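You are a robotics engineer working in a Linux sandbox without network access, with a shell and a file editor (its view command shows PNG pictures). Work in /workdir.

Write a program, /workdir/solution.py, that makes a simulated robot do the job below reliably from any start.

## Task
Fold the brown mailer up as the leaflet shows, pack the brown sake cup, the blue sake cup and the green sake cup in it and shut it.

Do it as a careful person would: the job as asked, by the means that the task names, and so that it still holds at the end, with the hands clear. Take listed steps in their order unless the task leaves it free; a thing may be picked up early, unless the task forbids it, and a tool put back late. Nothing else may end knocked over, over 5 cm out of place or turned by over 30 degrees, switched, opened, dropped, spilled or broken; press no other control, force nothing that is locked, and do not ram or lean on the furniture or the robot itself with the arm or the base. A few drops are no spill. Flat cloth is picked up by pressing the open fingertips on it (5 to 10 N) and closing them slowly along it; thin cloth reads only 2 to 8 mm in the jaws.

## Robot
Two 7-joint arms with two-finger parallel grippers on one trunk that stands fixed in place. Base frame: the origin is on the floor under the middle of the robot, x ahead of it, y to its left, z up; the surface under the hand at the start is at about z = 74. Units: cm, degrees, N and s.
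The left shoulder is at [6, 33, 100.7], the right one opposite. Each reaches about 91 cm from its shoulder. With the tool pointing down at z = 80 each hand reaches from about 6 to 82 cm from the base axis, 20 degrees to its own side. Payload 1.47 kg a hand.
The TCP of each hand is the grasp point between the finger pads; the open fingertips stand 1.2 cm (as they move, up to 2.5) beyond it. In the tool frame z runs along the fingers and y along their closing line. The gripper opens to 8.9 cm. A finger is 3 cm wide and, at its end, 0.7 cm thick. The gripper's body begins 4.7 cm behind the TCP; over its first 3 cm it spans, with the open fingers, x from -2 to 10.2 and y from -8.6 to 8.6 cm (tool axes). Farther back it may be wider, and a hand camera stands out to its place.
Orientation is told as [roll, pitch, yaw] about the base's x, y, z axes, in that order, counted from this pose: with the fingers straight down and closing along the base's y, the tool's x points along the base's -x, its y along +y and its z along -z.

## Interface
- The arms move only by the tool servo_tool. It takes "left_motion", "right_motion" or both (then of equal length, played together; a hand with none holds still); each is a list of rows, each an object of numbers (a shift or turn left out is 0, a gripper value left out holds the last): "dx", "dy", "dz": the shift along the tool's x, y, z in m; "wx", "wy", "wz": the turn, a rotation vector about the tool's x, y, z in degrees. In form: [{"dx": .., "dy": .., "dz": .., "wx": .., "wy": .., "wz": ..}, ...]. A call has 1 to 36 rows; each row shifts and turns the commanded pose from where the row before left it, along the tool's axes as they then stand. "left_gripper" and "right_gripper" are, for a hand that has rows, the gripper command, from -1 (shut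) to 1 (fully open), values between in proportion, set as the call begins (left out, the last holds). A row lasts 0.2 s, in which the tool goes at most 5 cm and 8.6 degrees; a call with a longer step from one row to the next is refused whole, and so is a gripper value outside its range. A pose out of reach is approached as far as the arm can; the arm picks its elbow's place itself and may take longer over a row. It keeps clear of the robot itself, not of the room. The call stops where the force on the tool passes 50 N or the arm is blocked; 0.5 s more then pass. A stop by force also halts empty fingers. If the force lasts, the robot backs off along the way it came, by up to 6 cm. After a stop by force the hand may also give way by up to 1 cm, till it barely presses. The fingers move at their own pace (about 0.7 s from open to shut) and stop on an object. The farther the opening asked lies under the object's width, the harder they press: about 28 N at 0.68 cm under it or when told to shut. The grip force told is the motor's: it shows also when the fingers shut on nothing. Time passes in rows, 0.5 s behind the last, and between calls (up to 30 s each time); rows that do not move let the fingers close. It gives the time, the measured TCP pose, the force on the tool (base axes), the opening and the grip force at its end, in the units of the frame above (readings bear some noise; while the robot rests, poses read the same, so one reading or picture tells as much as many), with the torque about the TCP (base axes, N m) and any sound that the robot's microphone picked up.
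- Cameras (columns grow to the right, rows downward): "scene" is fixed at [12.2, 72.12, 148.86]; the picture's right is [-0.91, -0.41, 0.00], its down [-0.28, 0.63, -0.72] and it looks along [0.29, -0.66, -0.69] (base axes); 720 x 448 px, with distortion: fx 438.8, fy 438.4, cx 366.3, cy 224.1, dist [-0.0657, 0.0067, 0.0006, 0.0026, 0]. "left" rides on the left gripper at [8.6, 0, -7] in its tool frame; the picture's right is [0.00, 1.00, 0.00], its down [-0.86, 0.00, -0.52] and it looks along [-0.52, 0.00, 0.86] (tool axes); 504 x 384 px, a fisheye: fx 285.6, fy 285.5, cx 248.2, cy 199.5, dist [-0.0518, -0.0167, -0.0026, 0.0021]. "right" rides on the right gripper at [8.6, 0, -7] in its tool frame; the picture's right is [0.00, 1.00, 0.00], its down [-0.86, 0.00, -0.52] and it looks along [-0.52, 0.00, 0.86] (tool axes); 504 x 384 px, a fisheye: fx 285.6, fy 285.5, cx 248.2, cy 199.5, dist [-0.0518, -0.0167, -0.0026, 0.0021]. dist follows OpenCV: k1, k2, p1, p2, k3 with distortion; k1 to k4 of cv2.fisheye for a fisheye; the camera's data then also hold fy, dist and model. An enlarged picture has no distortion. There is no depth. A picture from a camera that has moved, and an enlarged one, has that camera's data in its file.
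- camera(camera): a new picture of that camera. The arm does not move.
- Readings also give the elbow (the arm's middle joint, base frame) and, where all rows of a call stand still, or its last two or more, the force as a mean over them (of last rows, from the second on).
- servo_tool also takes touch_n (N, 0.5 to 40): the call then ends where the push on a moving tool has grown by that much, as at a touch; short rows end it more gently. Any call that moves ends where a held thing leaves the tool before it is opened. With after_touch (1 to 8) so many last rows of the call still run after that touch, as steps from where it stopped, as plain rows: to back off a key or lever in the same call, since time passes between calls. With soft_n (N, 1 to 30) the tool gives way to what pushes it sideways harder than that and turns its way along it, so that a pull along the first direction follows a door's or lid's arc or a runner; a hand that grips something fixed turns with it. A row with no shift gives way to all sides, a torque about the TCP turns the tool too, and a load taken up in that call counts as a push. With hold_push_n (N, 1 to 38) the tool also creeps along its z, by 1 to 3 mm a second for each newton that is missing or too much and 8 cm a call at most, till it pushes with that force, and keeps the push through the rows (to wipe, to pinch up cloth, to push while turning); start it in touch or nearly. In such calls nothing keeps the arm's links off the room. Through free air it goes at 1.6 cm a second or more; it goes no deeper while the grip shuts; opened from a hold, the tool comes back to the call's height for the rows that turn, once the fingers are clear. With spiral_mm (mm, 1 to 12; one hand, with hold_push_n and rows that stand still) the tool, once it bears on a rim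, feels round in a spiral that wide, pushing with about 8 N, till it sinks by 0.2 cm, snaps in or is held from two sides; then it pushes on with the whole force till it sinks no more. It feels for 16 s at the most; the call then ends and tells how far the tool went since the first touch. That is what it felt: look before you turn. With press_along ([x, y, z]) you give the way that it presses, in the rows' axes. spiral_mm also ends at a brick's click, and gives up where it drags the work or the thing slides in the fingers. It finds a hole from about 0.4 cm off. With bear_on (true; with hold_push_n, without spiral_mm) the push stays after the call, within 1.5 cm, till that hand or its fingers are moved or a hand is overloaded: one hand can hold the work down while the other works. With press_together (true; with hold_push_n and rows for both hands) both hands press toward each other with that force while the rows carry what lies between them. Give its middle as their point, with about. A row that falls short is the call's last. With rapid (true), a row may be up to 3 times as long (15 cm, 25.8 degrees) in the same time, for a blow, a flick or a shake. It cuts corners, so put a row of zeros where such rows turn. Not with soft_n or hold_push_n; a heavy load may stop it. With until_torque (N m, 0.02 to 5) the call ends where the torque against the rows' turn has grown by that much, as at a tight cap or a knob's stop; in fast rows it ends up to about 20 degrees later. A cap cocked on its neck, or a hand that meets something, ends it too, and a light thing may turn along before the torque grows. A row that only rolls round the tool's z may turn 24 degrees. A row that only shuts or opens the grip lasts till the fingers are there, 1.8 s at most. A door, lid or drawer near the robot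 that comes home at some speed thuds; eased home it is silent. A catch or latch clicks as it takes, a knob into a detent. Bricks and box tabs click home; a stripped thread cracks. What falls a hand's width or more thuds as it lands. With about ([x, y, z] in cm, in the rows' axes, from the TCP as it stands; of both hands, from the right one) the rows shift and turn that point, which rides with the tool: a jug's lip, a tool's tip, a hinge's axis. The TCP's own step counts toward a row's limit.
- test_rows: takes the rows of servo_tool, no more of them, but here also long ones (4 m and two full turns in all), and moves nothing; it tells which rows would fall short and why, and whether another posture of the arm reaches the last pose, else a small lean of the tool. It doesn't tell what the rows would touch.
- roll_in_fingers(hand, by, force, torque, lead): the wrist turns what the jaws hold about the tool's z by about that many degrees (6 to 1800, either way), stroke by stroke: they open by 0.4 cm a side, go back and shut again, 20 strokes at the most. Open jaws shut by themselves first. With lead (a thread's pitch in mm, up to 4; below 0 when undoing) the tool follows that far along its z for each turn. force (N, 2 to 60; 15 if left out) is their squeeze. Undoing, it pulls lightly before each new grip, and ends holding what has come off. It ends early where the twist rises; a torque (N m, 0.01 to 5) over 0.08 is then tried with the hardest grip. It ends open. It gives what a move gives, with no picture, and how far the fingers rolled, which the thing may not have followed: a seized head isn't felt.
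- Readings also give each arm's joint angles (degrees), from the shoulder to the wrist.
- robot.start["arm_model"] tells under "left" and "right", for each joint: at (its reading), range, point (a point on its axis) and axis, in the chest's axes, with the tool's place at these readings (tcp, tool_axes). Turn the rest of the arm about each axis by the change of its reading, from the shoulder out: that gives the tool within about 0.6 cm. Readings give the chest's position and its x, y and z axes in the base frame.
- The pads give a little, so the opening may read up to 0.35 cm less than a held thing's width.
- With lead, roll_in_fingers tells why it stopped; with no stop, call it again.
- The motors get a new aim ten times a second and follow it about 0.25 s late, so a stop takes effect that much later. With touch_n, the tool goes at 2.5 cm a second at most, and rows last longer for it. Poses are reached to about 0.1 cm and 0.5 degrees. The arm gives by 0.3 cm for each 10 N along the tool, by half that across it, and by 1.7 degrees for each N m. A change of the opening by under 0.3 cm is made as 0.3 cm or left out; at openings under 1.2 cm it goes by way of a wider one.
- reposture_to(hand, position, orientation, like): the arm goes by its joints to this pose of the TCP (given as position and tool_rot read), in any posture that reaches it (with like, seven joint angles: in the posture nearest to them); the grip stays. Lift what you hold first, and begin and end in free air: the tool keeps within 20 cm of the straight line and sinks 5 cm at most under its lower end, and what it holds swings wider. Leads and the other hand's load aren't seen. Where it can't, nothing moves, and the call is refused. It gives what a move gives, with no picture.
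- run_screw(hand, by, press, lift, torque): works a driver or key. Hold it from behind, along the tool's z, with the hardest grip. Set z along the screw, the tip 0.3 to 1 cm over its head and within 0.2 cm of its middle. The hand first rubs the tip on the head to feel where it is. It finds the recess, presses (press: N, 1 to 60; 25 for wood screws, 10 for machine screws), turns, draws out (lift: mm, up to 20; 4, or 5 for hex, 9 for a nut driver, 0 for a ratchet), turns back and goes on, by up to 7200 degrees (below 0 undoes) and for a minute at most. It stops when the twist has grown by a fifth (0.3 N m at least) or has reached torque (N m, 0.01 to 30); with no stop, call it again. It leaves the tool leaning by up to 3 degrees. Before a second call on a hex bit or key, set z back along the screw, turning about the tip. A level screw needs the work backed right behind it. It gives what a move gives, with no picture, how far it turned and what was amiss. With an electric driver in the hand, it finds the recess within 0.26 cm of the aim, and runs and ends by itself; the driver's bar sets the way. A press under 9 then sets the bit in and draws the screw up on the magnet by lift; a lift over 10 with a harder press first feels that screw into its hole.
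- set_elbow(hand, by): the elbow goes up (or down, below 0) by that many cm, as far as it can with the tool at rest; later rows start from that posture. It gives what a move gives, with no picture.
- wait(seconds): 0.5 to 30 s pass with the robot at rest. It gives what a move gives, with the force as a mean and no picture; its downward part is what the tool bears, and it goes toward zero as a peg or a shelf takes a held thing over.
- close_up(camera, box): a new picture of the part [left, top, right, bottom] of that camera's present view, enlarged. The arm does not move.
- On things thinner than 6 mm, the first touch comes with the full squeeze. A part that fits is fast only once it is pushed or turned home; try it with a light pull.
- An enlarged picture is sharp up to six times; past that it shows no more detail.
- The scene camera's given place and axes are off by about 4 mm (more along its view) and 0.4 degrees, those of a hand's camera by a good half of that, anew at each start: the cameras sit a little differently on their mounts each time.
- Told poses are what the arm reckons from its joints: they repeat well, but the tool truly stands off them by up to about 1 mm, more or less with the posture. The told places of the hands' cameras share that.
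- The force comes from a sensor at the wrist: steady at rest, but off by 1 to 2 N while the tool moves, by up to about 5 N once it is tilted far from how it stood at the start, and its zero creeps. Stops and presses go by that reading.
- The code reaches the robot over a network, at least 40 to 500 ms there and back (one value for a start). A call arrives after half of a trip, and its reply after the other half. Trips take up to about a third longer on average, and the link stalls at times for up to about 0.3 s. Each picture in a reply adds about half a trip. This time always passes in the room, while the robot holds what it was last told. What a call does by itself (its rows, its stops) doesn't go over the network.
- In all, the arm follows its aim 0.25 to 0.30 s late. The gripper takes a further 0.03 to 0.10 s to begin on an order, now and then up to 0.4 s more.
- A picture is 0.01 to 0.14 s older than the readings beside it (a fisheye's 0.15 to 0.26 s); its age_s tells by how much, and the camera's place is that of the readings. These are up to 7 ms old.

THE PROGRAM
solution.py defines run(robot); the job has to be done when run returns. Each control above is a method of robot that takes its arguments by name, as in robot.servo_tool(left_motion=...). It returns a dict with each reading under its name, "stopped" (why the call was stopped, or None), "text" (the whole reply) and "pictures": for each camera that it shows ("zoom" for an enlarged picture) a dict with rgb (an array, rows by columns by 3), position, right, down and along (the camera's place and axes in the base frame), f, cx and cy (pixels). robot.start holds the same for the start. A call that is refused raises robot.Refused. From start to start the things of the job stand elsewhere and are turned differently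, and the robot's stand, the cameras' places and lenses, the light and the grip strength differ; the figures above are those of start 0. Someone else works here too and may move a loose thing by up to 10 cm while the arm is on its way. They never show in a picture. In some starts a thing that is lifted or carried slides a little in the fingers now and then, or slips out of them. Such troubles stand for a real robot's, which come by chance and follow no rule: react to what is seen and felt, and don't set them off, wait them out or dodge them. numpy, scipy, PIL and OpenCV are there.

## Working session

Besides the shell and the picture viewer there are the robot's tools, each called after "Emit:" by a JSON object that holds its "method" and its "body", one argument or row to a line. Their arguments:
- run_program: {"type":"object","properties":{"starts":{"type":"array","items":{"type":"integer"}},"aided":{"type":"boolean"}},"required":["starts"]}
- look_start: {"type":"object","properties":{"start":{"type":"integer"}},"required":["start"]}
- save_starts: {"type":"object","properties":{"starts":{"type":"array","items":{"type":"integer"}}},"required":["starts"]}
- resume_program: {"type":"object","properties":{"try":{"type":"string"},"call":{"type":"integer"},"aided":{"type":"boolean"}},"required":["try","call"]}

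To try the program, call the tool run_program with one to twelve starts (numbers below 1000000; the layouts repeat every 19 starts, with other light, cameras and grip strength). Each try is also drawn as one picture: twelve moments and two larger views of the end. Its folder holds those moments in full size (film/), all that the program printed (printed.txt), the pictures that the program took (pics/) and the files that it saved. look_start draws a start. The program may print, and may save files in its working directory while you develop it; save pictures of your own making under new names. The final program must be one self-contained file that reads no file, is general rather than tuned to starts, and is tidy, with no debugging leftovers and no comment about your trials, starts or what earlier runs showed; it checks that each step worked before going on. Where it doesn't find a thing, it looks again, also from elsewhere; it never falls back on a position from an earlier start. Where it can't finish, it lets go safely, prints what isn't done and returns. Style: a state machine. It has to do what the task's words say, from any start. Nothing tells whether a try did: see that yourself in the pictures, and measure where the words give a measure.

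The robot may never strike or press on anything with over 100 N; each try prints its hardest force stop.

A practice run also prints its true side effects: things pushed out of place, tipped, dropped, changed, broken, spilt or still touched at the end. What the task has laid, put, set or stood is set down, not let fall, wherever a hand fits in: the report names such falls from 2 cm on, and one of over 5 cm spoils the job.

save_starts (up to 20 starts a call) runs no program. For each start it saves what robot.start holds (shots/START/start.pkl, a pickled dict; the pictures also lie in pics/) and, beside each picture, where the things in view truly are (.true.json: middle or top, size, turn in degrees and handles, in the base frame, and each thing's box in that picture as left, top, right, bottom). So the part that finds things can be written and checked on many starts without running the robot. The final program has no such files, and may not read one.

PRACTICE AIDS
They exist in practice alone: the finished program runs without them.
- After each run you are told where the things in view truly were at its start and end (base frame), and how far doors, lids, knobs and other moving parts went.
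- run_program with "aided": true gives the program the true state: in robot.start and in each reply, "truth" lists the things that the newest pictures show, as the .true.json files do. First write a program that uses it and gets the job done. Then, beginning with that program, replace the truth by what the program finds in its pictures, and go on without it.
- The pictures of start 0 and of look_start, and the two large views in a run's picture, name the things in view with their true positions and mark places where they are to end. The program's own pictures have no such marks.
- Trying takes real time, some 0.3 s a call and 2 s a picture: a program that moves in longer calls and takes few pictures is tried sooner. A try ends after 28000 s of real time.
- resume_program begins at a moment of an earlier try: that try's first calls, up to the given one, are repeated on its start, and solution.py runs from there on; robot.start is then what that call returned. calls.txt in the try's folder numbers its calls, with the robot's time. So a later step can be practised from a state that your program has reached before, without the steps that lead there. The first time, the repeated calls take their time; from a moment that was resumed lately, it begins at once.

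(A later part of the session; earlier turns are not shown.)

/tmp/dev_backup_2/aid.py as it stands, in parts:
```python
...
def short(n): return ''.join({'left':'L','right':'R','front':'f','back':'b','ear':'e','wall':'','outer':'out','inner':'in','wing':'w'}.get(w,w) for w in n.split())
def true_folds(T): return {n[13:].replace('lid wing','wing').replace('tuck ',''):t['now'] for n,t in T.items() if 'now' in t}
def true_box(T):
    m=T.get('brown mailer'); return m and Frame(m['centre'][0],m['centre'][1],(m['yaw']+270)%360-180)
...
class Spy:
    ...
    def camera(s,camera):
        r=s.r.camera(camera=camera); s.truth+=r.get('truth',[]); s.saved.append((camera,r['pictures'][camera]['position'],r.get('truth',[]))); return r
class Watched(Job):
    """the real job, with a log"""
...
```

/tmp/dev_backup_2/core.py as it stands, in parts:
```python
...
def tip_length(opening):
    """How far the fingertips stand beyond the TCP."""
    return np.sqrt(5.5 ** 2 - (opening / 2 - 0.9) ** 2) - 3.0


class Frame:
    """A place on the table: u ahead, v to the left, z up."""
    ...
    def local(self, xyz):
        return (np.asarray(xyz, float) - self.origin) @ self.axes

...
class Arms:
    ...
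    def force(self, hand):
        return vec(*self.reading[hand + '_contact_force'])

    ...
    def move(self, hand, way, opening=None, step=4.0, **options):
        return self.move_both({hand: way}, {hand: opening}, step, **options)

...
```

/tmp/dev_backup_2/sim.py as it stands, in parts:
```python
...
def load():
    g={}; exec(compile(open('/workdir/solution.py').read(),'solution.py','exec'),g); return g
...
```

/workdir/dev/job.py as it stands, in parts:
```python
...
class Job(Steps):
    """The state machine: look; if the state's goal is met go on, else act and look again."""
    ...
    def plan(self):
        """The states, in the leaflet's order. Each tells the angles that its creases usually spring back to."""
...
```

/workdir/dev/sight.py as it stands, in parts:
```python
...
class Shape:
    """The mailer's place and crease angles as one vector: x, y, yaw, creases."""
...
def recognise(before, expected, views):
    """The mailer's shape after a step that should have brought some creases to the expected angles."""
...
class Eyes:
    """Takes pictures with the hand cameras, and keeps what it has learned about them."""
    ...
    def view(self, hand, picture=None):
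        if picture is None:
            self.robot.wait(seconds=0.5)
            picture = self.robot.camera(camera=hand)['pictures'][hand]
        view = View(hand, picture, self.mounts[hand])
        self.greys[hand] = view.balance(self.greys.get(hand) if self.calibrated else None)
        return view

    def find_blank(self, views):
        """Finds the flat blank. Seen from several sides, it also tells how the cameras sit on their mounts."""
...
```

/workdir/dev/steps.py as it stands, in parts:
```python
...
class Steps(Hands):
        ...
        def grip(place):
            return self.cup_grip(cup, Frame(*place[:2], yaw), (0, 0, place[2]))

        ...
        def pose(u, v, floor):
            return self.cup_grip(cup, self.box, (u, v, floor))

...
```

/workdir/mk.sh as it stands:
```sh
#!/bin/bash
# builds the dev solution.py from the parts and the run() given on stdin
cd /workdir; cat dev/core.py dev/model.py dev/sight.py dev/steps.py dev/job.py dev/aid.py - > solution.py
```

```bash
cd /workdir && sed -n 1,220p dev/standin.py | cut -c1-260 | head -120
```

```text
"""Rough local stand-in (own measurements) used to check clearances of the manoeuvres."""
import numpy as np, mujoco, cv2, pickle, copy, ik
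from scipy.spatial.transform import Rotation as Rot
R0=np.array([[-1,0,0],[0,1,0],[0,0,-1.]])
T=0.14
def f(*a): return ' '.join('%.6g'%(x/100) for x in np.ravel(a))
class B:
    meshes=[]; creases={}
def slab(name,poly,o,rgba='.75 .55 .35 1'):
    P=np.array(poly,float)-o; V=[(x,y,z) for x,y in P for z in (-T,T)]
    B.meshes.append(f'<mesh name="{name}" vertex="{f(V)}"/>')
    lo,hi=P.min(0),P.max(0)
    if len(P)==4 and abs(cv2.contourArea(P.astype('f4'))-np.prod(hi-lo))<.01:
        return f'<geom name="{name}" class="card" type="box" pos="{f((lo+hi)/2,[])} 0" size="{f((hi-lo)/2)} {f(T)}" rgba="{rgba}"/>' if False else f'<geom name="{name}" class="card" type="box" pos="{f(*((lo+hi)/2),0)}" size="{f(*((hi-lo)/2),T)}" rgba="{rgba}"/
    return f'<geom name="{name}" class="card" type="mesh" mesh="{name}" rgba="{rgba}"/>'
def rect(u0,u1,v0,v1): return [(u0,v0),(u1,v0),(u1,v1),(u0,v1)]
def panel(name,o,po,axis,length,poly,kids='',rgba='.75 .55 .35 1'):
    o=np.array(o,float); B.creases[name]=length; k=0.0095*length*57.3/100
    return f'<body name="{name}" pos="{f(*(o-po),0)}"><joint name="{name}" axis="{axis}" range="-100 178" stiffness="{k}" frictionloss="{k*8.5/57.3}" damping="{k*.04}" armature="2e-5"/>{slab(name,poly,o,rgba)}{kids}</body>'
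def blank():
    s=slab('base',rect(-5.15,5.15,-9.83,9.83),np.zeros(2))
    for n,su in (('f',-1),('b',1)):
        o=np.array([su*5.15,0]); kids=''
        for m,sv in (('L',1),('R',-1)):
            poly=[(su*a,sv*b) for a,b in [(5.45,9.5),(11.25,9.5),(11.15,11.8),(9.6,14.25),(5.85,14.25),(5.45,13.85)]]
            kids+=panel(m+n+'e',(su*8,sv*9.5),o,f'{sv} 0 0',5.8,poly,rgba='.85 .5 .3 1')
        if n=='b':
            lo=np.array([11.46,0]); k2=panel('tuck',(21.41,0),lo,'0 -1 0',16.5,[(21.41,-8.25),(24.9,-8.25),(26.45,-7.6),(27.1,-6.05),(27.1,6.05),(26.45,7.6),(24.9,8.25),(21.41,8.25)],rgba='.8 .7 .35 1')
            for m,sv in (('L',1),('R',-1)):
                poly=[(a,sv*b) for a,b in [(11.75,8.7),(20.8,8.7),(18.9,14.1),(15.95,14.1),(14.36,13.0),(12.96,11.7),(11.96,10.2)]]
                k2+=panel(m+'lidw',(16,sv*8.7),lo,f'{sv} 0 0',9.05,poly,rgba='.8 .45 .4 1')
            kids+=panel('lid',lo,o,'0 -1 0',17.4,rect(11.46,21.41,-8.7,8.7),k2,rgba='.7 .6 .45 1')
        s+=panel(n,o,np.zeros(2),f'0 {-su} 0',19,rect(*sorted((su*5.15,su*11.45)),-9.5,9.5),kids)
    for m,sv in (('L',1),('R',-1)):
        o1,o2,o3=[np.array([0,sv*v]) for v in (9.83,16.14,16.83)]
        i=panel(m+'in',o3,o2,f'{sv} 0 0',9.8,[(-4.9,sv*16.83),(4.9,sv*16.83),(4.65,sv*22.95),(-4.65,sv*22.95)],rgba='.6 .6 .35 1')
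        t=panel(m+'top',o2,o1,f'{sv} 0 0',9.9,rect(-4.95,4.95,*sorted((sv*16.14,sv*16.83))),i)
        s+=panel(m+'out',o1,np.zeros(2),f'{sv} 0 0',10.6,rect(-5.3,5.3,*sorted((sv*9.83,sv*16.14))),t,rgba='.65 .5 .3 1')
    return s
def box(n,x,y,z,c='.2 .2 .22 1',cl='hand'):
    lo=np.array([x[0],y[0],z[0]]);hi=np.array([x[1],y[1],z[1]])
    return f'<geom name="{n}" class="{cl}" type="box" pos="{f((lo+hi)/2)}" size="{f(abs(hi-lo)/2)}" rgba="{c}"/>'
def hull(n,V,c='.2 .2 .22 1'):
    B.meshes.append(f'<mesh name="{n}" vertex="{f(V)}"/>'); return f'<geom name="{n}" class="hand" type="mesh" mesh="{n}" rgba="{c}"/>'
def tiplen(o): y=o/2-.9; return np.sqrt(5.5**2-y*y)-3.0
def hand(h):
    W='.9 .9 .95 1'
    s=hull(h+'.body',[(x,y,-4.7) for x in(-2.1,2.85) for y in(-4.9,4.9)]+[(x,y,-13.5) for x in(-3.75,3.75) for y in(-4.9,4.9)],W)
    s+=f'<geom name="{h}.wrist" class="hand" type="cylinder" fromto="{f(0,0,-13.5,0,0,-33)}" size=".045" rgba="{W}"/>'
    s+=box(h+'.dark',(-5.75,-3.25),(-1.5,1.5),(-11.9,-7.9))+box(h+'.cam',(7.9,10.5),(-1.3,1.3),(-10.2,-7))
    s+=f'<geom name="{h}.strut" class="hand" type="capsule" fromto="{f(9,0,-9.5,3.5,0,-13)}" size=".005" rgba=".2 .2 .2 1"/>'
    for n,g in (('p',1),('m',-1)):
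        s+=f'<body name="{h}{n}" gravcomp="1"><inertial pos="0 0 0" mass=".1" diaginertia="1e-4 1e-4 1e-4"/><joint name="{h}{n}y" type="slide" axis="0 {g} 0" armature=".5"/><joint name="{h}{n}z" type="slide" axis="0 0 1" armature=".5"/>'
        s+=box(f'{h}.pad{n}',(-1.5,1.5),(0,g*.7),(-1.37,2.43),'.3 .3 .6 1','pad')+box(f'{h}.rib{n}',(-.8,.8),(g*.7,g*1.4),(-1.37,1.53))
        s+=hull(f'{h}.link{n}',[(x,g*y,z) for x in(-.8,.8) for y,z in[(.5,-1.37),(1.4,-1.0),(2.0,-2.07),(3.3,-3.4),(3.1,-4.3),(.6,-2.6)]])
        s+=box(f'{h}.knuckle{n}',(-1.4,1.4),(g*2.0,g*4.7),(-5.5,-3.3))+'</body>'
    return f'<body name="{h}" gravcomp="1"><freejoint name="{h}"/><inertial pos="0 0 0" mass="3" diaginertia=".03 .03 .03"/>{s}</body>'
def xml(ctr,yaw,cups):
    B.meshes=[]; b=blank(); H=hand('l')+hand('r'); eq=''
    ys=np.linspace(0,8.9,30); c=np.polyfit(ys/200,(tiplen(ys)-2.43)/100,4)[::-1]
    for h in 'lr':
        eq+=f'<joint joint1="{h}my" joint2="{h}py" solref=".003 1" solimp=".999 .999 .001"/>'
        for n in 'pm': eq+=f'<joint joint1="{h}{n}z" joint2="{h}{n}y" polycoef="{" ".join(map(str,c))}" solref=".003 1" solimp=".999 .999 .001"/>'
    C=''.join(f'<body name="{n}" pos="{f(x,y,76.8)}"><freejoint/><geom name="{n}" type="cylinder" size="{f(d/2,1.9)}" mass=".03" rgba="{c}"/></body>' for n,x,y,d,c in cups)
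    return f'''<mujoco><option timestep=".001" cone="elliptic" impratio="5" integrator="implicitfast"><flag multiccd="enable"/></option>
<default><geom solref=".003 1" solimp=".98 .995 .0005" friction=".5 .005 .0001"/><joint solreffriction=".003 1" solimpfriction=".999 .999 .001"/>
<default class="card"><geom density="165" friction=".45"/></default><default class="hand"><geom friction=".45"/></default><default class="pad"><geom friction=".5"/></default></default>
<asset>{''.join(B.meshes)}</asset><worldbody><geom name="table" type="box" pos=".7 0 .72" size=".505 .8 .02" rgba=".5 .52 .5 1"/>
<geom name="board" type="box" pos=".39 -.21 .7445" size=".13 .055 .0045" rgba=".7 .5 .3 1"/>
<body name="base" pos="{f(*ctr,74.14)}" euler="0 0 {yaw}"><freejoint name="base"/>{b}</body>{H}{C}</worldbody><equality>{eq}</equality></mujoco>'''
NAMES={'f':'front wall','b':'back wall','lid':'lid','tuck':'tuck flap'}
for m,M in (('L','left'),('R','right')):
    NAMES.update({m+'fe':M+' front ear',m+'be':M+' back ear',m+'lidw':M+' lid wing',m+'out':M+' outer wall',m+'top':M+' wall top',m+'in':M+' inner wall'})
class Robot:
    class Refused(Exception): pass
    def __init__(s,ctr=(35,17),yaw=0,preset={},stiff=1.0):
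        s.stiff=stiff; s.arm={h:ik.Arm(h) for h in 'lr'}; s.lim={}
        cups=[('brown',47.5,-21,4.4,'.4 .2 .1 1'),('blue',39,-21,4.0,'.1 .2 .7 1'),('green',30.5,-21,3.6,'.3 .6 .3 1')]
        s.m=m=mujoco.MjModel.from_xml_string(xml(ctr,yaw,cups)); s.d=d=mujoco.MjData(m)
        s.cr=list(B.creases); s.q=np.array([m.joint(n).qposadr[0] for n in s.cr]); s.peak=np.zeros(len(s.cr)); s.dmg=s.peak.copy(); s.jn=[m.joint(n).id for n in s.cr]; s.dof=m.jnt_dofadr[s.jn]; s.len=np.array([B.creases[n]*(1 if n in('f','b','lid','tuck') else
        s.cmd={'l':(np.array([45,25,105.]),R0.copy()),'r':(np.array([40,-22,107.]),R0.copy())}; s.g={'l':1.,'r':1.}; s.gp={'l':4.45,'r':4.45}
        for h in 'lr':
            a=m.joint(h).qposadr[0]; d.qpos[a:a+3]=s.cmd[h][0]/100; d.qpos[a+3:a+7]=np.roll(Rot.from_matrix(R0).as_quat(),1)
            for n in 'pm': d.joint(h+n+'y').qpos=.0445; d.joint(h+n+'z').qpos=(tiplen(8.9)-2.43)/100
        for n,a in preset.items():
            i=s.cr.index(n); d.qpos[s.q[i]]=np.radians(a); p=(abs(a)+11)/.62; s.dmg[i]=p; m.qpos_spring[s.q[i]]=np.radians(a-.15*(p-abs(a))*np.sign(a))
        if 'Lin' in preset:
            for n in ('Lfe','Rfe','Lbe','Rbe','f','b'): d.qpos[s.q[s.cr.index(n)]]=np.radians(89.5)
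        s.F={h:np.zeros(3) for h in 'lr'}; s.fg={h:0 for h in 'lr'}; s.touch={}; s.frames=[]; s.film=None; s.latched=set(); s.gap=99; s.far=dict(l=0,r=0); s.near=dict(l=99,r=99)
        s.gname=[m.geom(i).name for i in range(m.ngeom)]
        s.hg={h:[i for i,n in enumerate(s.gname) if n.startswith(h+'.')] for h in 'lr'}
        s.ix={h:(m.body(h).id,m.joint(h).dofadr[0],m.joint(h+'py').qposadr[0],m.joint(h+'py').dofadr[0]) for h in 'lr'}
        mujoco.mj_forward(m,d); s.start=s.reply(None); s.start['arm_model']=ik.M
    def tick(s,aim):
        m,d=s.m,s.d
        for h in 'lr':
            b,a,qy,vy=s.ix[h]; p,R=aim[h]; Q=d.xmat[b].reshape(3,3)
            e=Q.T@(p/100-d.xpos[b]); Fs=Q@(e*[1300,1500,3300]); s.F[h]=-Fs
            E=Q.T@R; w=.5*np.array([E[2,1]-E[1,2],E[0,2]-E[2,0],E[1,0]-E[0,1]])
            d.qfrc_applied[a:a+3]=Fs-150*d.qvel[a:a+3]; d.qfrc_applied[a+3:a+6]=34*w-1.6*d.qvel[a+3:a+6]
            s.gp[h]+=np.clip((s.g[h]+1)/2*4.45-(.35 if s.g[h]<=-1 else 0)-s.gp[h],-.025,.025)
            s.fg[h]=np.clip((s.gp[h]/100-d.qpos[qy])*16000,-56,56); d.qfrc_applied[vy]=s.fg[h]-150*d.qvel[vy]
        mujoco.mj_step(m,d,4)
        th=np.degrees(d.qpos[s.q]); r=np.degrees(m.qpos_spring[s.q]); s.peak=np.maximum(s.peak,th)
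        s.dmg=np.maximum(s.dmg,abs(th)); p=np.maximum(s.dmg,14); M=s.len*(1.45-.0038*(p-14))*s.stiff
        st=np.maximum(.62*p-11.,.03*p); k=.76*M/(p-st); fr=.12*M; el=.88*M/k
        r=np.clip(r,th-el,th+np.maximum(el*.45,np.minimum(el,14)))
        m.qpos_spring[s.q]=np.radians(r); m.jnt_stiffness[s.jn]=k*.573; m.dof_frictionloss[s.dof]=fr/100*np.clip(s.dmg/14,.3,1)
        for n in 'LR':
            i=[s.cr.index(n+k) for k in('out','top','in')]
            if n not in s.latched and abs(th[i[0]]-90)<5 and th[i[1]]+th[i[2]]>176:
                s.latched.add(n); s.heard='heard: click'
            if n in s.latched: m.qpos_spring[s.q[i]]=np.pi/2
    def contacts(s):
        w=np.zeros(6); cur={}
        for i in range(s.d.ncon):
            c=s.d.contact[i]; a,b=s.gname[c.geom1],s.gname[c.geom2]
            if '.' not in a: a,b=b,a
            if '.' not in a or a[:2]==b[:2]: continue
            mujoco.mj_contactForce(s.m,s.d,i,w); cur[a+'|'+b]=cur.get(a+'|'+b,0)+w[0]
```

```bash
cd /workdir && ls runs/040_start2017/pics/*.png | xargs -n1 basename | tr '\n' ' ' && cat > dev/offline.py <<'EOF'
# feeds the saved pictures of a run through the surveys again (dev only): python3 dev/offline.py runs/xxx
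import sys,glob,os,pickle,types; sys.path.insert(0,'/workdir/dev'); import data
exec(''.join(open(f'/workdir/dev/{n}.py').read() for n in ('core','model','sight','steps','job','aid')))
d=sys.argv[1]; J=sorted([j for j in glob.glob(d+'/pics/*.json') if 'true' not in j and 'scene' not in j],key=lambda j:int(os.path.basename(j).split('_')[0]))
P=[(int(os.path.basename(j).split('_')[0]),j.split('_')[-1][:-5],data.cam(j)) for j in J]
E=Eyes(types.SimpleNamespace(start={'pictures':{h:p for n,h,p in P[:2]}})); pairs=[(a,b) for a,b in zip(P[2:],P[3:]) if a[1]=='left' and b[1]=='right']
S=list(Job.__new__(Job).plan()); shape=None; out={}; shown={}; k=0
for a,b in pairs:
    V=[E.view(h,p) for n,h,p in (a,b)]
    if shape is None: shape=E.find_blank(V)
    else:
        st=S[k]; slid=np.linalg.norm(shape.values[:2]-st.place)>1.5 or abs(shape.values[2])>5
        prior=Shape([*st.place,0,*shape.values[3:]]) if slid else shape
        shape=recognise(prior,{} if slid else st.usual,V); k+=not slid and (len(sys.argv)<3 or k<int(sys.argv[2]))
    N={c:v for c,v in shape.folds.items() if abs(v-shown.get(c,0))>4}; shown.update(N)
    print(b[0],np.round(shape.values[:3],2),'q%.2f'%shape.fit,' '.join('%s=%.0f'%(short(c),v) for c,v in N.items()))
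    out[b[0]]=dict(box=shape.values[:3],folds=shape.folds,mounts=E.mounts,greys=E.greys,state=k)
pickle.dump(out,open(d+'/offline.pkl','wb'))
EOF
python3 dev/offline.py runs/040_start2017 6
```

```text
000_left.png 000_right.png 000_scene.png 006_left.png 008_right.png 022_left.png 024_right.png 064_left.png 066_right.png 103_left.png 105_right.png 135_left.png 137_right.png 149_left.png 151_right.png 172_left.png 174_right.png 194_left.png 196_right.png 217_left.png 219_right.png 257_left.png 259_right.png 297_left.png 299_right.png 338_left.png 340_right.png 8 [ 36.34  18.46 -28.03] q0.93 Lout=-4 Rfe=-5 Rbe=-4
24 [35.49 16.81 -1.86] q0.96 
66 [35.42 16.83 -1.82] q0.95 f=84 Lin=5
105 [35.58 16.78 -1.84] q0.95 flap=30 Lbe=-4
137 [35.41 16.77 -1.4 ] q0.90 b=81
151 [42.14 19.72 -0.33] q0.85 b=76
174 [42.31 19.67 -0.47] q0.84 Lfe=82 Lbe=82 Ltop=5
196 [42.33 19.67 -0.52] q0.80 Rfe=82 Rbe=82
219 [42.33 19.7  -0.58] q0.78 b=72 Rout=50
259 [42.05 19.67 -0.47] q0.84 b=80 Lbe=86 Lout=-9 Rfe=89 Rbe=89 Rtop=89 Rin=89
299 [41.9  19.68 -0.65] q0.82 Rout=12 Rtop=28
340 [41.81 19.71 -0.83] q0.84 
```

```bash
cd /workdir && python3 - <<'EOF'
import cv2,numpy as np
d='runs/040_start2017/pics/'
r=[np.hstack([cv2.imread(d+n+'.png')[20:330,40:470] for n in row]) for row in (('217_left','257_left','297_left'),('219_right','259_right','299_right'))]
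cv2.imwrite('tmp/v1.png',np.vstack(r))
EOF
cat > tmp/p_roll.py <<'EOF'
def run(robot):
    import pickle
    S=pickle.load(open('/workdir/runs/040_start2017/offline.pkl','rb'))[219]
    j=Watched(robot); j.box=Frame(*S['box']); j.folds=S['folds']; j.verbose=False; arms=j.arms; hand='right'; side=-1
    def tip(v, z, opening):
        u, yaw = np.interp(z, (4, 8), (-0.8, -1.8)), side * np.interp(v, (11, 17), (0, 15))
        lean = np.interp(z, (3, 8), (-10, -24))
        return j.box.pose((u, side * (v + opening / 2), z), yaw, (lean, 0), opening)
    def show(tag):
        T={t['name']:t for h in ('left','scene') for t in robot.camera(camera=h)['truth']}; F=true_folds(T); b=true_box(T)
        print(tag,'o',arms.opening(hand),'F',np.round(arms.force(hand)),np.round(arms.force('left')),' '.join('%s=%.0f'%(short(k),v) for k,v in F.items() if 'right' in k and 'wing' not in k or k in('front wall','back wall')),np.round([*b.origin,b.yaw],1) if b else '')
    print(np.round(arms.pose(hand)[0]-tip(6,8.3,0)[0],2)); show('start')
    for opening in (2.1, 4.2, 6.3):
        arms.move(hand, [tip(5.8, 8.3, opening)] * 2, opening)
    show('open')
    arms.move(hand, [tip(5.5, 5.3, 6.3)], step=0.7); show('down')
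    for opening, backing, z in ((5.5, 11.0, 4.8), (4.7, 10.3, 4.1), (3.9, 10.05, 3.4), (3.9, 10.05, 1.5),(3.0, 10.05, 1.6), (2.3, 10.05, 1.9), (1.6, 10.05, 2.2)):
        arms.move(hand, [tip(backing - opening, z, opening)] * 2, opening, step=0.7); show((opening,z))
    for opening in (0.0, 0.8, 1.4, 3.0):
        arms.move(hand, [tip(9.0, 2.3, 0.95)] * 3, opening); show(opening)
EOF
python3 - <<'EOF'
import pickle
S=pickle.load(open('/workdir/runs/040_start2017/offline.pkl','rb'))[219]
s=open('/workdir/tmp/p_roll.py').read().replace("pickle.load(open('/workdir/runs/040_start2017/offline.pkl','rb'))[219]",repr(dict(box=[float(x) for x in S['box']],folds={k:round(float(v),1) for k,v in S['folds'].items()})))
s=s.replace("j=Watched(robot);","j=Job(robot);")
open('/workdir/tmp/p_roll2.py','w').write(s)
EOF
./mk.sh < tmp/p_roll2.py
```

```text
(no output)
```

View /workdir/tmp/v1.png

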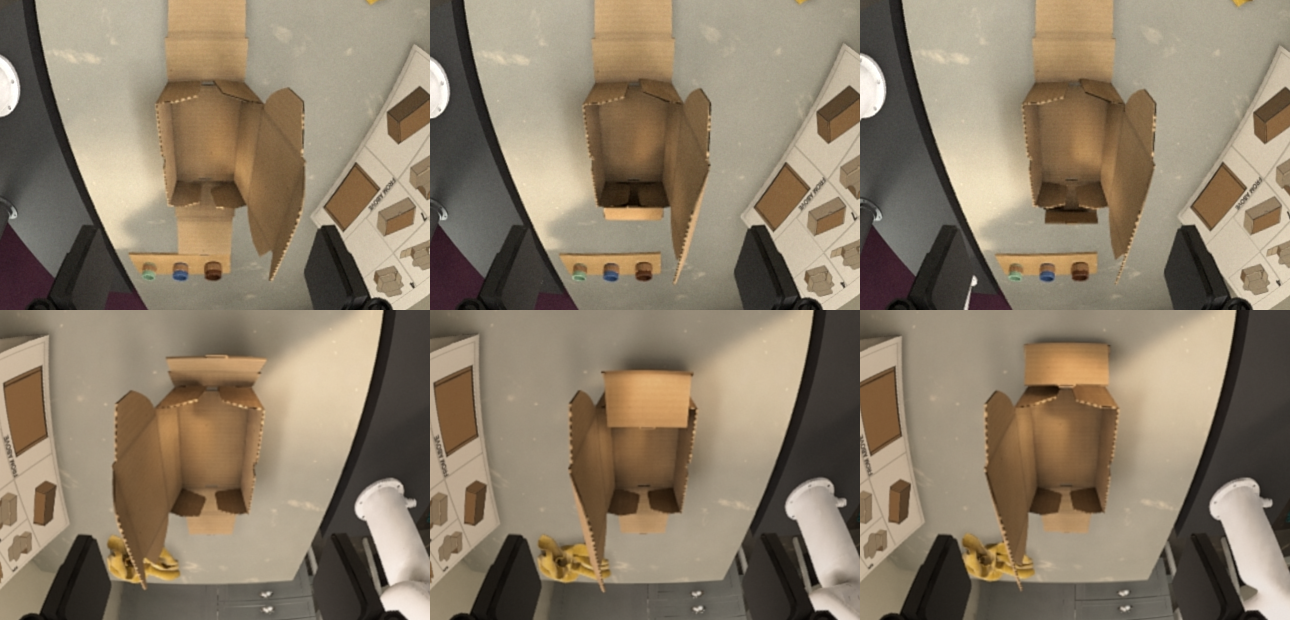

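Emit:
{"method": "resume_program", "body": {
  "try": "040_start2017",
  "call": 191,
  "aided": true
}}

```text
start 2017: the program ran to its end; ended at 604 s after 45 calls; force stops 0; side effects: cup box lid is still touched; cup box left dust is still touched; picture: runs/042_start2017/film.png
truly, at the start (base frame, cm): brown mailer middle [36.3, 18.4, 74.1], turned -118.0 degrees; sake cup middle [44.1, -20.6, 76.8], turned -86.0 degrees; brown mailer inside top [36.6, 18.2, 74.3], turned -118.0 degrees; sake cup middle [35.6, -21.2, 76.8], turned -86.0 degrees; sake cup middle [27.1, -21.8, 76.8], turned -86.0 degrees; brown mailer back wall middle [43.6, 14.5, 74.1], turned to -0.0 degrees (shut 90.0, open 0.0); brown mailer lid middle [50.8, 10.7, 74.1], turned to -0.0 degrees (shut 90.0, open 0.0); brown mailer right back ear middle [37.9, 4.2, 74.1], turned to 0.0 degrees (shut 90.0, open 0.0); brown mailer right lid wing middle [45.6, 1.0, 74.1], turned to 0.0 degrees (shut 90.0, open 0.0); brown mailer left back ear middle [49.0, 25.0, 74.1], turned to 0.0 degrees (shut 90.0, open 0.0); brown mailer left lid wing middle [56.0, 20.4, 74.1], turned to 0.0 degrees (shut 90.0, open 0.0); brown mailer tuck flap middle [57.6, 7.0, 74.1], turned to -0.0 degrees (shut 90.0, open 0.0); brown mailer right outer wall middle [30.2, 7.0, 74.1], turned to -0.0 degrees (shut 90.0, open 0.0); brown mailer left outer wall middle [42.4, 29.9, 74.1], turned to -0.0 degrees (shut 90.0, open 0.0); brown mailer front wall middle [29.0, 22.3, 74.1], turned to 0.0 degrees (shut 90.0, open 0.0); brown mailer right wall top middle [28.5, 3.9, 74.1], turned to -0.0 degrees (shut 90.0, open 0.0)
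truly, at the end (base frame, cm): brown mailer middle [42.2, 19.6, 74.2], turned -91.0 degrees; sake cup middle [44.1, -20.6, 76.8], turned -86.0 degrees; sake cup middle [27.1, -21.8, 76.8], turned -86.0 degrees; brown mailer right inner wall middle [42.1, 10.5, 77.6], turned to 102.8 degrees (shut 90.0, open 0.0); brown mailer right outer wall middle [42.1, 9.8, 77.4], turned to 89.7 degrees (shut 90.0, open 0.0); brown mailer right wall top middle [42.0, 10.1, 80.6], turned to 76.3 degrees (shut 90.0, open 0.0); brown mailer left lid wing middle [47.6, 30.6, 85.5], turned to 0.2 degrees (shut 90.0, open 0.0); brown mailer right front ear middle [38.8, 10.2, 77.4], turned to 89.4 degrees (shut 90.0, open 0.0); brown mailer right lid wing middle [47.3, 8.6, 85.5], turned to 0.1 degrees (shut 90.0, open 0.0); brown mailer lid middle [47.5, 19.6, 85.5], turned to 0.6 degrees (shut 90.0, open 0.0); brown mailer front wall middle [36.7, 19.7, 77.3], turned to 83.5 degrees (shut 90.0, open 0.0); brown mailer left back ear middle [45.3, 29.6, 77.2], turned to 77.1 degrees (shut 90.0, open 0.0); brown mailer tuck flap middle [46.0, 19.6, 92.9], turned to 31.2 degrees (shut 90.0, open 0.0); brown mailer back wall middle [47.4, 19.6, 77.4], turned to 88.9 degrees (shut 90.0, open 0.0); brown mailer left front ear middle [39.0, 29.4, 77.4], turned to 85.4 degrees (shut 90.0, open 0.0); brown mailer left outer wall middle [42.3, 32.6, 74.2], turned to 0.3 degrees (shut 90.0, open 0.0)
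truly, parts that move: brown mailer back wall turns from 90 (shut) to 0 (open) degrees: -0 at the start, -0 to 137.7 on the way, 88.9 at the end; brown mailer lid turns from 90 (shut) to 0 (open) degrees: -0 at the start, -0 to 12.9 on the way, 0.6 at the end; brown mailer right back ear turns from 90 (shut) to 0 (open) degrees: 0 at the start, -4.5 to 137.1 on the way, 89.5 at the end; brown mailer right lid wing turns from 90 (shut) to 0 (open) degrees: 0 at the start, 0 to 0.1 on the way, 0.1 at the end; brown mailer left back ear turns from 90 (shut) to 0 (open) degrees: 0 at the start, -4.5 to 133.6 on the way, 77.1 at the end; brown mailer left lid wing turns from 90 (shut) to 0 (open) degrees: 0 at the start, -0.4 to 0.6 on the way, 0.2 at the end; brown mailer tuck flap turns from 90 (shut) to 0 (open) degrees: -0 at the start, -0 to 68 on the way, 31.2 at the end; brown mailer right outer wall turns from 90 (shut) to 0 (open) degrees: -0 at the start, -0.3 to 93.1 on the way, 89.7 at the end
[-0.13 -0.02  0.05]
start o 0.0 F [-1. -0.  1.] [ 0.  1. -0.] Rin=11 Rtop=63 Rfe=90 Rout=90 Rbe=90 f=82 [42.  19.7 74.  -1. ]
open o 6.32 F [-1.  1.  2.] [ 0. -0. -1.] Rin=10 Rtop=70 Rfe=89 Rout=88 Rbe=89 f=82 [42.1 19.7 74.  -1. ]
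down o 6.32 F [-0.  0.  3.] [ 1. -1. -1.] Rtop=88 Rin=23 Rfe=90 Rout=90 Rbe=89 f=83 [42.2 19.6 74.   0. ]
(5.5, 4.8) o 5.57 F [-1.  1.  2.] [ 0. -1. -0.] Rtop=89 Rin=27 Rfe=89 Rout=89 Rbe=89 f=83 [42.3 19.6 74.   0. ]
(4.7, 4.1) o 4.67 F [-0.  1.  2.] [ 0. -1. -1.] Rtop=91 Rin=34 Rout=89 Rfe=89 Rbe=89 f=83 b=89 [42.3 19.6 74.   0. ]
(3.9, 3.4) o 3.92 F [-0. -0.  3.] [ 1.  1. -0.] Rtop=91 Rin=45 Rout=90 Rfe=90 Rbe=90 f=84 b=89 [42.3 19.7 74.   0. ]
(3.9, 1.5) o 3.97 F [-0. -1.  3.] [ 1.  0. -1.] Rin=56 Rout=90 Rfe=91 Rtop=92 Rbe=90 f=84 b=90 [42.2 19.6 74.   0. ]
(3.0, 1.6) o 3.04 F [-1. -1.  0.] [0. 2. 0.] Rin=65 Rout=90 Rfe=89 Rtop=93 Rbe=90 f=84 b=90 [42.2 19.7 74.  -1. ]
(2.3, 1.9) o 2.24 F [-1. -1. -1.] [1. 2. 0.] Rin=83 Rout=89 Rfe=89 Rtop=82 Rbe=89 f=84 b=91 [42.2 19.7 74.  -1. ]
(1.6, 2.2) o 1.6 F [-0.  0. -0.] [ 0.  0. -1.] Rin=108 Rout=90 Rtop=70 Rfe=90 Rbe=90 f=84 [42.1 19.7 74.  -1. ]
0.0 o 0.91 F [-1. -2.  0.] [1. 2. 0.] Rin=110 Rout=90 Rtop=70 Rfe=90 Rbe=90 f=84 [42.2 19.8 74.  -1. ]
0.8 o 0.96 F [-1. -2.  0.] [ 0.  2. -0.] Rin=104 Rout=90 Rtop=76 Rfe=90 Rbe=90 f=84 [42.2 19.8 74.  -1. ]
1.4 o 1.36 F [-1. -0.  0.] [ 0.  0. -0.] Rin=103 Rout=90 Rtop=76 Rfe=89 Rbe=90 f=84 [42.2 19.7 74.  -1. ]
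3.0 o 2.96 F [-0.  1.  0.] [ 0. -0. -0.] Rin=103 Rout=90 Rtop=76 Rfe=89 Rbe=90 f=84 [42.2 19.6 74.  -1. ]
```

```bash
cd /workdir && python3 - <<'EOF'
s=open('/workdir/tmp/p_roll2.py').read()
s=s[:s.index("    print(np.round(arms.pose(hand)[0]-tip(6")]+'''    show('start')
    arms.move(hand, [tip(9.0, 9.5, 0.95)]); show('up')
    def top(z): return j.box.pose((-0.5, 9.1 * side, z), 0, (-16, 0))
    arms.move(hand, [top(8.5)] * 2, 0.0); show('shut')
    for z in (7.2,6.9,6.6,6.3,6.0,5.8):
        arms.move(hand, [top(z)], step=0.3, touch_n=30.0); p,R=arms.pose(hand); show((z,arms.clicks,[float(x) for x in np.round(j.box.local(p+R[:,2]*tip_length(0)),2)]))
    arms.move(hand, [top(7.5), top(10)]); show('end')
'''
open('/workdir/tmp/p_roll3.py','w').write(s)
EOF
./mk.sh < tmp/p_roll3.py
```

```text
(no output)
```

Emit:
{"method": "resume_program", "body": {
  "try": "040_start2017",
  "call": 206,
  "aided": true
}}

```text
start 2017: the program ran to its end; ended at 609 s after 29 calls; force stops 0; side effects: cup box lid is still touched; cup box left dust is still touched; picture: runs/043_start2017/film.png
truly, at the start (base frame, cm): brown mailer middle [36.3, 18.4, 74.1], turned -118.0 degrees; sake cup middle [44.1, -20.6, 76.8], turned -86.0 degrees; brown mailer inside top [36.6, 18.2, 74.3], turned -118.0 degrees; sake cup middle [35.6, -21.2, 76.8], turned -86.0 degrees; sake cup middle [27.1, -21.8, 76.8], turned -86.0 degrees; brown mailer back wall middle [43.6, 14.5, 74.1], turned to -0.0 degrees (shut 90.0, open 0.0); brown mailer lid middle [50.8, 10.7, 74.1], turned to -0.0 degrees (shut 90.0, open 0.0); brown mailer right back ear middle [37.9, 4.2, 74.1], turned to 0.0 degrees (shut 90.0, open 0.0); brown mailer right lid wing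 middle [45.6, 1.0, 74.1], turned to 0.0 degrees (shut 90.0, open 0.0); brown mailer left back ear middle [49.0, 25.0, 74.1], turned to 0.0 degrees (shut 90.0, open 0.0); brown mailer left lid wing middle [56.0, 20.4, 74.1], turned to 0.0 degrees (shut 90.0, open 0.0); brown mailer tuck flap middle [57.6, 7.0, 74.1], turned to -0.0 degrees (shut 90.0, open 0.0); brown mailer right outer wall middle [30.2, 7.0, 74.1], turned to -0.0 degrees (shut 90.0, open 0.0); brown mailer left outer wall middle [42.4, 29.9, 74.1], turned to -0.0 degrees (shut 90.0, open 0.0); brown mailer front wall middle [29.0, 22.3, 74.1], turned to 0.0 degrees (shut 90.0, open 0.0); brown mailer right wall top middle [28.5, 3.9, 74.1], turned to -0.0 degrees (shut 90.0, open 0.0)
truly, at the end (base frame, cm): brown mailer middle [42.1, 19.6, 74.2], turned -91.0 degrees; sake cup middle [44.1, -20.6, 76.8], turned -86.0 degrees; brown mailer inside top [42.5, 19.6, 74.3], turned -91.0 degrees; sake cup middle [35.6, -21.2, 76.8], turned -86.0 degrees; sake cup middle [27.1, -21.8, 76.8], turned -86.0 degrees; brown mailer left lid wing middle [47.6, 30.6, 85.5], turned to -0.1 degrees (shut 90.0, open 0.0); brown mailer right inner wall middle [41.9, 9.0, 80.7], turned to 60.4 degrees (shut 90.0, open 0.0); brown mailer right lid wing middle [47.3, 8.6, 85.5], turned to 0.1 degrees (shut 90.0, open 0.0); brown mailer right wall top middle [41.9, 6.0, 79.5], turned to 50.6 degrees (shut 90.0, open 0.0); brown mailer right front ear middle [38.7, 9.9, 77.5], turned to 84.3 degrees (shut 90.0, open 0.0); brown mailer lid middle [47.5, 19.6, 85.5], turned to 1.8 degrees (shut 90.0, open 0.0); brown mailer right back ear middle [45.0, 9.9, 77.3], turned to 84.5 degrees (shut 90.0, open 0.0); brown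 mailer right outer wall middle [41.9, 7.8, 76.7], turned to 51.6 degrees (shut 90.0, open 0.0); brown mailer left back ear middle [45.2, 29.6, 77.3], turned to 77.1 degrees (shut 90.0, open 0.0); brown mailer tuck flap middle [46.0, 19.6, 92.9], turned to 31.2 degrees (shut 90.0, open 0.0); brown mailer left front ear middle [38.9, 29.3, 77.4], turned to 85.4 degrees (shut 90.0, open 0.0)
truly, parts that move: brown mailer back wall turns from 90 (shut) to 0 (open) degrees: -0 at the start, -0 to 90.5 on the way, 90.5 at the end; brown mailer lid turns from 90 (shut) to 0 (open) degrees: -0 at the start, -0 to 2 on the way, 1.8 at the end; brown mailer right back ear turns from 90 (shut) to 0 (open) degrees: 0 at the start, 0 to 90 on the way, 84.5 at the end; brown mailer right lid wing turns from 90 (shut) to 0 (open) degrees: 0 at the start, 0 to 0.1 on the way, 0.1 at the end; brown mailer left back ear turns from 90 (shut) to 0 (open) degrees: 0 at the start, 0 to 77.1 on the way, 77.1 at the end; brown mailer left lid wing turns from 90 (shut) to 0 (open) degrees: 0 at the start, -0.3 to 0.6 on the way, -0.1 at the end; brown mailer tuck flap turns from 90 (shut) to 0 (open) degrees: -0 at the start, -0 to 31.2 on the way, 31.2 at the end; brown mailer right outer wall turns from 90 (shut) to 0 (open) degrees: -0 at the start, -0 to 90.4 on the way, 51.6 at the end
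start o 3.01 F [-0.  1.  0.] [-0. -1.  0.] Rin=92 Rout=89 Rtop=72 Rfe=89 f=84 b=90 [42.2 19.5 74.   0. ]
up o 3.01 F [-1.  1.  0.] [ 0. -0. -0.] Rin=60 Rtop=52 Rfe=84 Rout=53 Rbe=85 f=83 [42.1 19.6 74.  -1. ]
shut o 0.0 F [-0.  1.  0.] [ 0. -0. -0.] Rin=60 Rtop=52 Rfe=84 Rbe=85 Rout=53 f=83 [42.  19.6 74.  -1. ]
(7.2, 0, [-0.48, -9.1, 7.22]) o 0.0 F [-0.  0.  0.] [ 0. -0. -0.] Rin=63 Rtop=54 Rfe=84 Rbe=85 Rout=52 f=83 [42.  19.6 74.  -1. ]
(6.9, 0, [-0.48, -9.03, 7.08]) o 0.0 F [-0.  1.  3.] [ 0.  0. -1.] Rin=63 Rtop=54 Rfe=85 Rbe=85 Rout=52 f=83 [42.1 19.6 74.  -1. ]
(6.6, 0, [-0.46, -8.91, 7.04]) o 0.0 F [-1.  1.  6.] [ 0.  0. -1.] Rin=63 Rtop=54 Rfe=88 Rbe=85 Rout=53 f=83 [42.1 19.6 74.  -1. ]
(6.3, 0, [-0.45, -8.8, 7.0]) o 0.0 F [-1.  2.  9.] [ 0.  0. -1.] Rin=64 Rtop=53 Rfe=91 Rbe=85 Rout=54 f=83 [42.1 19.6 74.  -1. ]
(6.0, 0, [-0.44, -8.66, 6.92]) o 0.0 F [-1.  1. 12.] [ 0.  0. -2.] Rin=66 Rtop=51 Rfe=94 Rbe=85 Rout=56 f=83 [42.1 19.6 74.  -1. ]
(5.8, 0, [-0.46, -8.52, 6.89]) o 0.0 F [-2.  2. 14.] [ 0.  0. -2.] Rin=67 Rtop=50 Rfe=98 Rbe=86 Rout=57 f=84 [42.1 19.6 74.  -1. ]
end o 0.0 F [-0.  1.  0.] [ 0. -0. -0.] Rin=60 Rtop=51 Rfe=84 Rbe=84 Rout=52 [42.1 19.6 74.  -1. ]
```

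```bash
cd /workdir && python3 - <<'EOF'
s=open('/workdir/tmp/p_roll2.py').read()
s=s[:s.index("    print(np.round(arms.pose(hand)[0]-tip(6")].replace("print(tag,'o',arms.opening(hand),","p,R=arms.pose(hand); print(tag,'c',arms.clicks,'o',arms.opening(hand),arms.reading['right_finger_force'],'z %.2f'%j.box.local(p+R[:,2]*tip_length(arms.opening(hand)))[2],").replace("if 'right' in k and 'wing' not in k or k in('front wall','back wall')),np.round([*b.origin,b.yaw],1) if b else '')","if 'right' in k and 'wall' in k))")
s+='''    for opening in (2.1, 4.2, 6.3):
        arms.move(hand, [tip(5.8, 8.3, opening)] * 2, opening)
    arms.move(hand, [tip(5.5, 5.3, 6.3)], step=0.7)
    for opening, backing, z in ((5.5, 11.0, 4.8), (4.7, 10.3, 4.1), (3.9, 10.05, 3.4), (3.9, 10.05, 1.5),(3.0, 10.05, 1.6), (2.3, 10.05, 1.9), (1.6, 10.05, 2.2)):
        arms.move(hand, [tip(backing - opening, z, opening)] * 2, opening, step=0.7)
    #X
'''
open('/workdir/tmp/p_base.py','w').write(s)
open('/workdir/tmp/p_roll4.py','w').write(s.replace('    #X\n','''    arms.move(hand, [tip(9.0, 2.3, 0.95)] * 3, 0.0); show('shut')
    arms.move(hand, [tip(9.0, 2.3, 0.95)] * 3, 0.8); show(0.8)
    for z in (2.0,1.7,1.5,1.3,1.1,0.9,0.7):
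        arms.move(hand, [tip(9.0, z, 0.95)], step=0.15); show(z)
        if arms.force(hand)[2]>36 or arms.clicks: break
    arms.move(hand, [arms.pose(hand)]); show('ease')
    arms.grip(hand,3.0); show('open')
'''))
EOF
./mk.sh < tmp/p_roll4.py
```

```text
(no output)
```

Emit:
{"method": "resume_program", "body": {
  "try": "040_start2017",
  "call": 191,
  "aided": true
}}

```text
start 2017: the program ran to its end; ended at 612 s after 44 calls; force stops 0; side effects: cup box lid is still touched; cup box left dust is still touched; picture: runs/044_start2017/film.png
truly, at the start (base frame, cm): brown mailer middle [36.3, 18.4, 74.1], turned -118.0 degrees; sake cup middle [44.1, -20.6, 76.8], turned -86.0 degrees; brown mailer inside top [36.6, 18.2, 74.3], turned -118.0 degrees; sake cup middle [35.6, -21.2, 76.8], turned -86.0 degrees; sake cup middle [27.1, -21.8, 76.8], turned -86.0 degrees; brown mailer back wall middle [43.6, 14.5, 74.1], turned to -0.0 degrees (shut 90.0, open 0.0); brown mailer lid middle [50.8, 10.7, 74.1], turned to -0.0 degrees (shut 90.0, open 0.0); brown mailer right back ear middle [37.9, 4.2, 74.1], turned to 0.0 degrees (shut 90.0, open 0.0); brown mailer right lid wing middle [45.6, 1.0, 74.1], turned to 0.0 degrees (shut 90.0, open 0.0); brown mailer left back ear middle [49.0, 25.0, 74.1], turned to 0.0 degrees (shut 90.0, open 0.0); brown mailer left lid wing middle [56.0, 20.4, 74.1], turned to 0.0 degrees (shut 90.0, open 0.0); brown mailer tuck flap middle [57.6, 7.0, 74.1], turned to -0.0 degrees (shut 90.0, open 0.0); brown mailer right outer wall middle [30.2, 7.0, 74.1], turned to -0.0 degrees (shut 90.0, open 0.0); brown mailer left outer wall middle [42.4, 29.9, 74.1], turned to -0.0 degrees (shut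 90.0, open 0.0); brown mailer front wall middle [29.0, 22.3, 74.1], turned to 0.0 degrees (shut 90.0, open 0.0); brown mailer right wall top middle [28.5, 3.9, 74.1], turned to -0.0 degrees (shut 90.0, open 0.0)
truly, at the end (base frame, cm): brown mailer middle [42.2, 19.7, 74.2], turned -91.0 degrees; sake cup middle [44.1, -20.6, 76.8], turned -86.0 degrees; sake cup middle [27.1, -21.8, 76.8], turned -86.0 degrees; brown mailer right inner wall middle [42.1, 10.5, 77.5], turned to 99.2 degrees (shut 90.0, open 0.0); brown mailer right outer wall middle [42.1, 9.8, 77.3], turned to 89.6 degrees (shut 90.0, open 0.0); brown mailer right wall top middle [42.1, 10.1, 80.5], turned to 80.0 degrees (shut 90.0, open 0.0); brown mailer right front ear middle [39.1, 10.2, 77.2], turned to 89.4 degrees (shut 90.0, open 0.0); brown mailer left lid wing middle [47.6, 30.6, 85.4], turned to 0.2 degrees (shut 90.0, open 0.0); brown mailer right lid wing middle [47.3, 8.6, 85.4], turned to 0.1 degrees (shut 90.0, open 0.0); brown mailer lid middle [47.5, 19.6, 85.4], turned to 0.5 degrees (shut 90.0, open 0.0); brown mailer front wall middle [37.0, 19.7, 77.3], turned to 88.1 degrees (shut 90.0, open 0.0); brown mailer left back ear middle [45.3, 29.6, 77.2], turned to 77.1 degrees (shut 90.0, open 0.0); brown mailer tuck flap middle [46.0, 19.6, 92.8], turned to 31.2 degrees (shut 90.0, open 0.0); brown mailer back wall middle [47.4, 19.6, 77.3], turned to 89.3 degrees (shut 90.0, open 0.0); brown mailer left front ear middle [39.4, 29.4, 77.2], turned to 85.4 degrees (shut 90.0, open 0.0); brown mailer left outer wall middle [42.4, 32.7, 74.2], turned to 0.3 degrees (shut 90.0, open 0.0)
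truly, parts that move: brown mailer back wall turns from 90 (shut) to 0 (open) degrees: -0 at the start, -0 to 89.3 on the way, 89.3 at the end; brown mailer lid turns from 90 (shut) to 0 (open) degrees: -0 at the start, -0 to 1.6 on the way, 0.5 at the end; brown mailer right back ear turns from 90 (shut) to 0 (open) degrees: 0 at the start, 0 to 90 on the way, 89.5 at the end; brown mailer right lid wing turns from 90 (shut) to 0 (open) degrees: 0 at the start, 0 to 0.1 on the way, 0.1 at the end; brown mailer left back ear turns from 90 (shut) to 0 (open) degrees: 0 at the start, 0 to 77.1 on the way, 77.1 at the end; brown mailer left lid wing turns from 90 (shut) to 0 (open) degrees: 0 at the start, -0.3 to 0.6 on the way, 0.2 at the end; brown mailer tuck flap turns from 90 (shut) to 0 (open) degrees: -0 at the start, -0 to 31.2 on the way, 31.2 at the end; brown mailer right outer wall turns from 90 (shut) to 0 (open) degrees: -0 at the start, -0 to 90.4 on the way, 89.6 at the end
shut c 0 o 0.91 25.7 z 2.21 F [-0. -1. -2.] [0. 2. 2.] Rin=109 Rout=90 Rtop=71
0.8 c 0 o 0.96 15.0 z 2.25 F [-0. -1.  0.] [0. 1. 0.] Rin=103 Rout=90 Rtop=77
2.0 c 0 o 0.96 14.9 z 2.25 F [-1. -2.  4.] [0. 2. 1.] Rin=103 Rout=90 Rtop=77
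1.7 c 0 o 0.96 15.4 z 2.25 F [-3. -5.  9.] [0. 2. 1.] Rin=103 Rout=90 Rtop=77
1.5 c 0 o 0.96 15.3 z 2.25 F [-4. -6. 13.] [1. 2. 1.] Rin=103 Rout=90 Rtop=77
1.3 c 0 o 0.96 15.6 z 2.25 F [-4. -7. 16.] [1. 2. 1.] Rin=103 Rout=90 Rtop=78
1.1 c 1 o 0.96 15.5 z 2.22 F [-5. -8. 19.] [1. 3. 1.] Rin=101 Rout=90 Rtop=80
ease c 1 o 0.96 14.9 z 2.22 F [-0. -1.  1.] [-0.  2.  1.] Rin=100 Rout=90 Rtop=80
open c 1 o 2.96 0.1 z 2.25 F [-0.  0.  0.] [ 0. -0. -0.] Rin=99 Rout=90 Rtop=80
```

```bash
cd /workdir; for r in 041_start2017 039_start105 039_start110 039_start113; do echo $r; grep -B1 "top pressed" runs/$r/log.txt | grep -v "^--" | cut -c1-110; done; sed -n '232,245p' runs/041_start2017/log.txt | cut -c1-90; sed -n 120,220p dev/standin.py | grep -n "def \|touch_n" | cut -c1-200
```

```text
041_start2017
  r 598.9 [-0.4 -8.9  6.6] F [-2. -1. 12.] e0.8/0 o 0.0 
   top pressed F -1 12
  l 745.0 [-0.5  8.7  6. ] F [-1. -4.  5.] e0.4/0 o 0.0 
   top pressed F 5 -0
039_start105
039_start110
039_start113
  l 725.5 [-1.2  8.5  5.3] F [ 0. -0.  2.] e0.2/1 o 6.32 
  l 726.5 [-1.1  8.1  4.8] F [ 0. -1.  1.] e0.1/0 o 5.57 
  l 727.5 [-1.   7.9  4. ] F [ 0. -1.  2.] e0.2/0 o 4.67 
  l 728.6 [-0.9  8.1  3.4] F [1. 0. 2.] e0.1/0 o 3.92 
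  l 730.0 [-0.9  8.1  1.5] F [-0.  2.  3.] e0.1/0 o 3.97 
  l 731.0 [-0.9  8.5  1.5] F [ 1.  1. -1.] e0.1/0 o 3.07 
  l 732.5 [-0.9  8.9  1.8] F [ 1.  1. -2.] e0.1/0 o 2.48 
  l 733.5 [-0.9  9.2  2.1] F [ 1.  0. -3.] e0.2/0 o 2.0 
  l 734.8 [-0.9  9.5  2.1] F [ 1.  2. -4.] e0.2/0 o 0.91 
  l 737.3 [-0.9  9.6  2.1] F [ 0. -0.  1.] e0.2/1 o 0.96 
  l 738.8 [-0.9  9.6  2.1] F [ 0. -1. -0.] e0.2/1 o 1.36 
  l 740.2 [-0.9  9.6  2.1] F [ 0. -0. -0.] e0.2/1 o 2.96 
  l 741.4 [-1.9  9.4  9.5] F [ 0. -1. -0.] e0.1/1 o 2.96 
  l 742.4 [-0.6  9.   8.5] F [ 0. -1. -0.] e0.1/0 o 0.0 
3:    def servo_tool(s,left_motion=None,right_motion=None,left_gripper=None,right_gripper=None,touch_n=None,hold_push_n=None,press_along=(0,0,1),**kw):
11:            n=50 if not touch_n else max(50,int(max(np.linalg.norm(t) for t,w in st.values())/2.5/.004))
22:                    if touch_n and k>15 and any(np.linalg.norm(Fc[h]-F0[h])>touch_n for h in M): stopped='changed by as much as was asked'; break
37:    def hand_force(s,h):
39:    def hand_gap(s):
48:    def make_hulls(s):
59:    def wait(s,seconds):
63:    def camera(s,camera): return s.reply(None)
64:    def reply(s,stopped):
74:    def report(s):
76:    def render(s,az,el,at,dist=70,W=330,H=270,fov=32,qpos=None):
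97:    def sheet(s,name,poses,views,cols=None,**kw):
```

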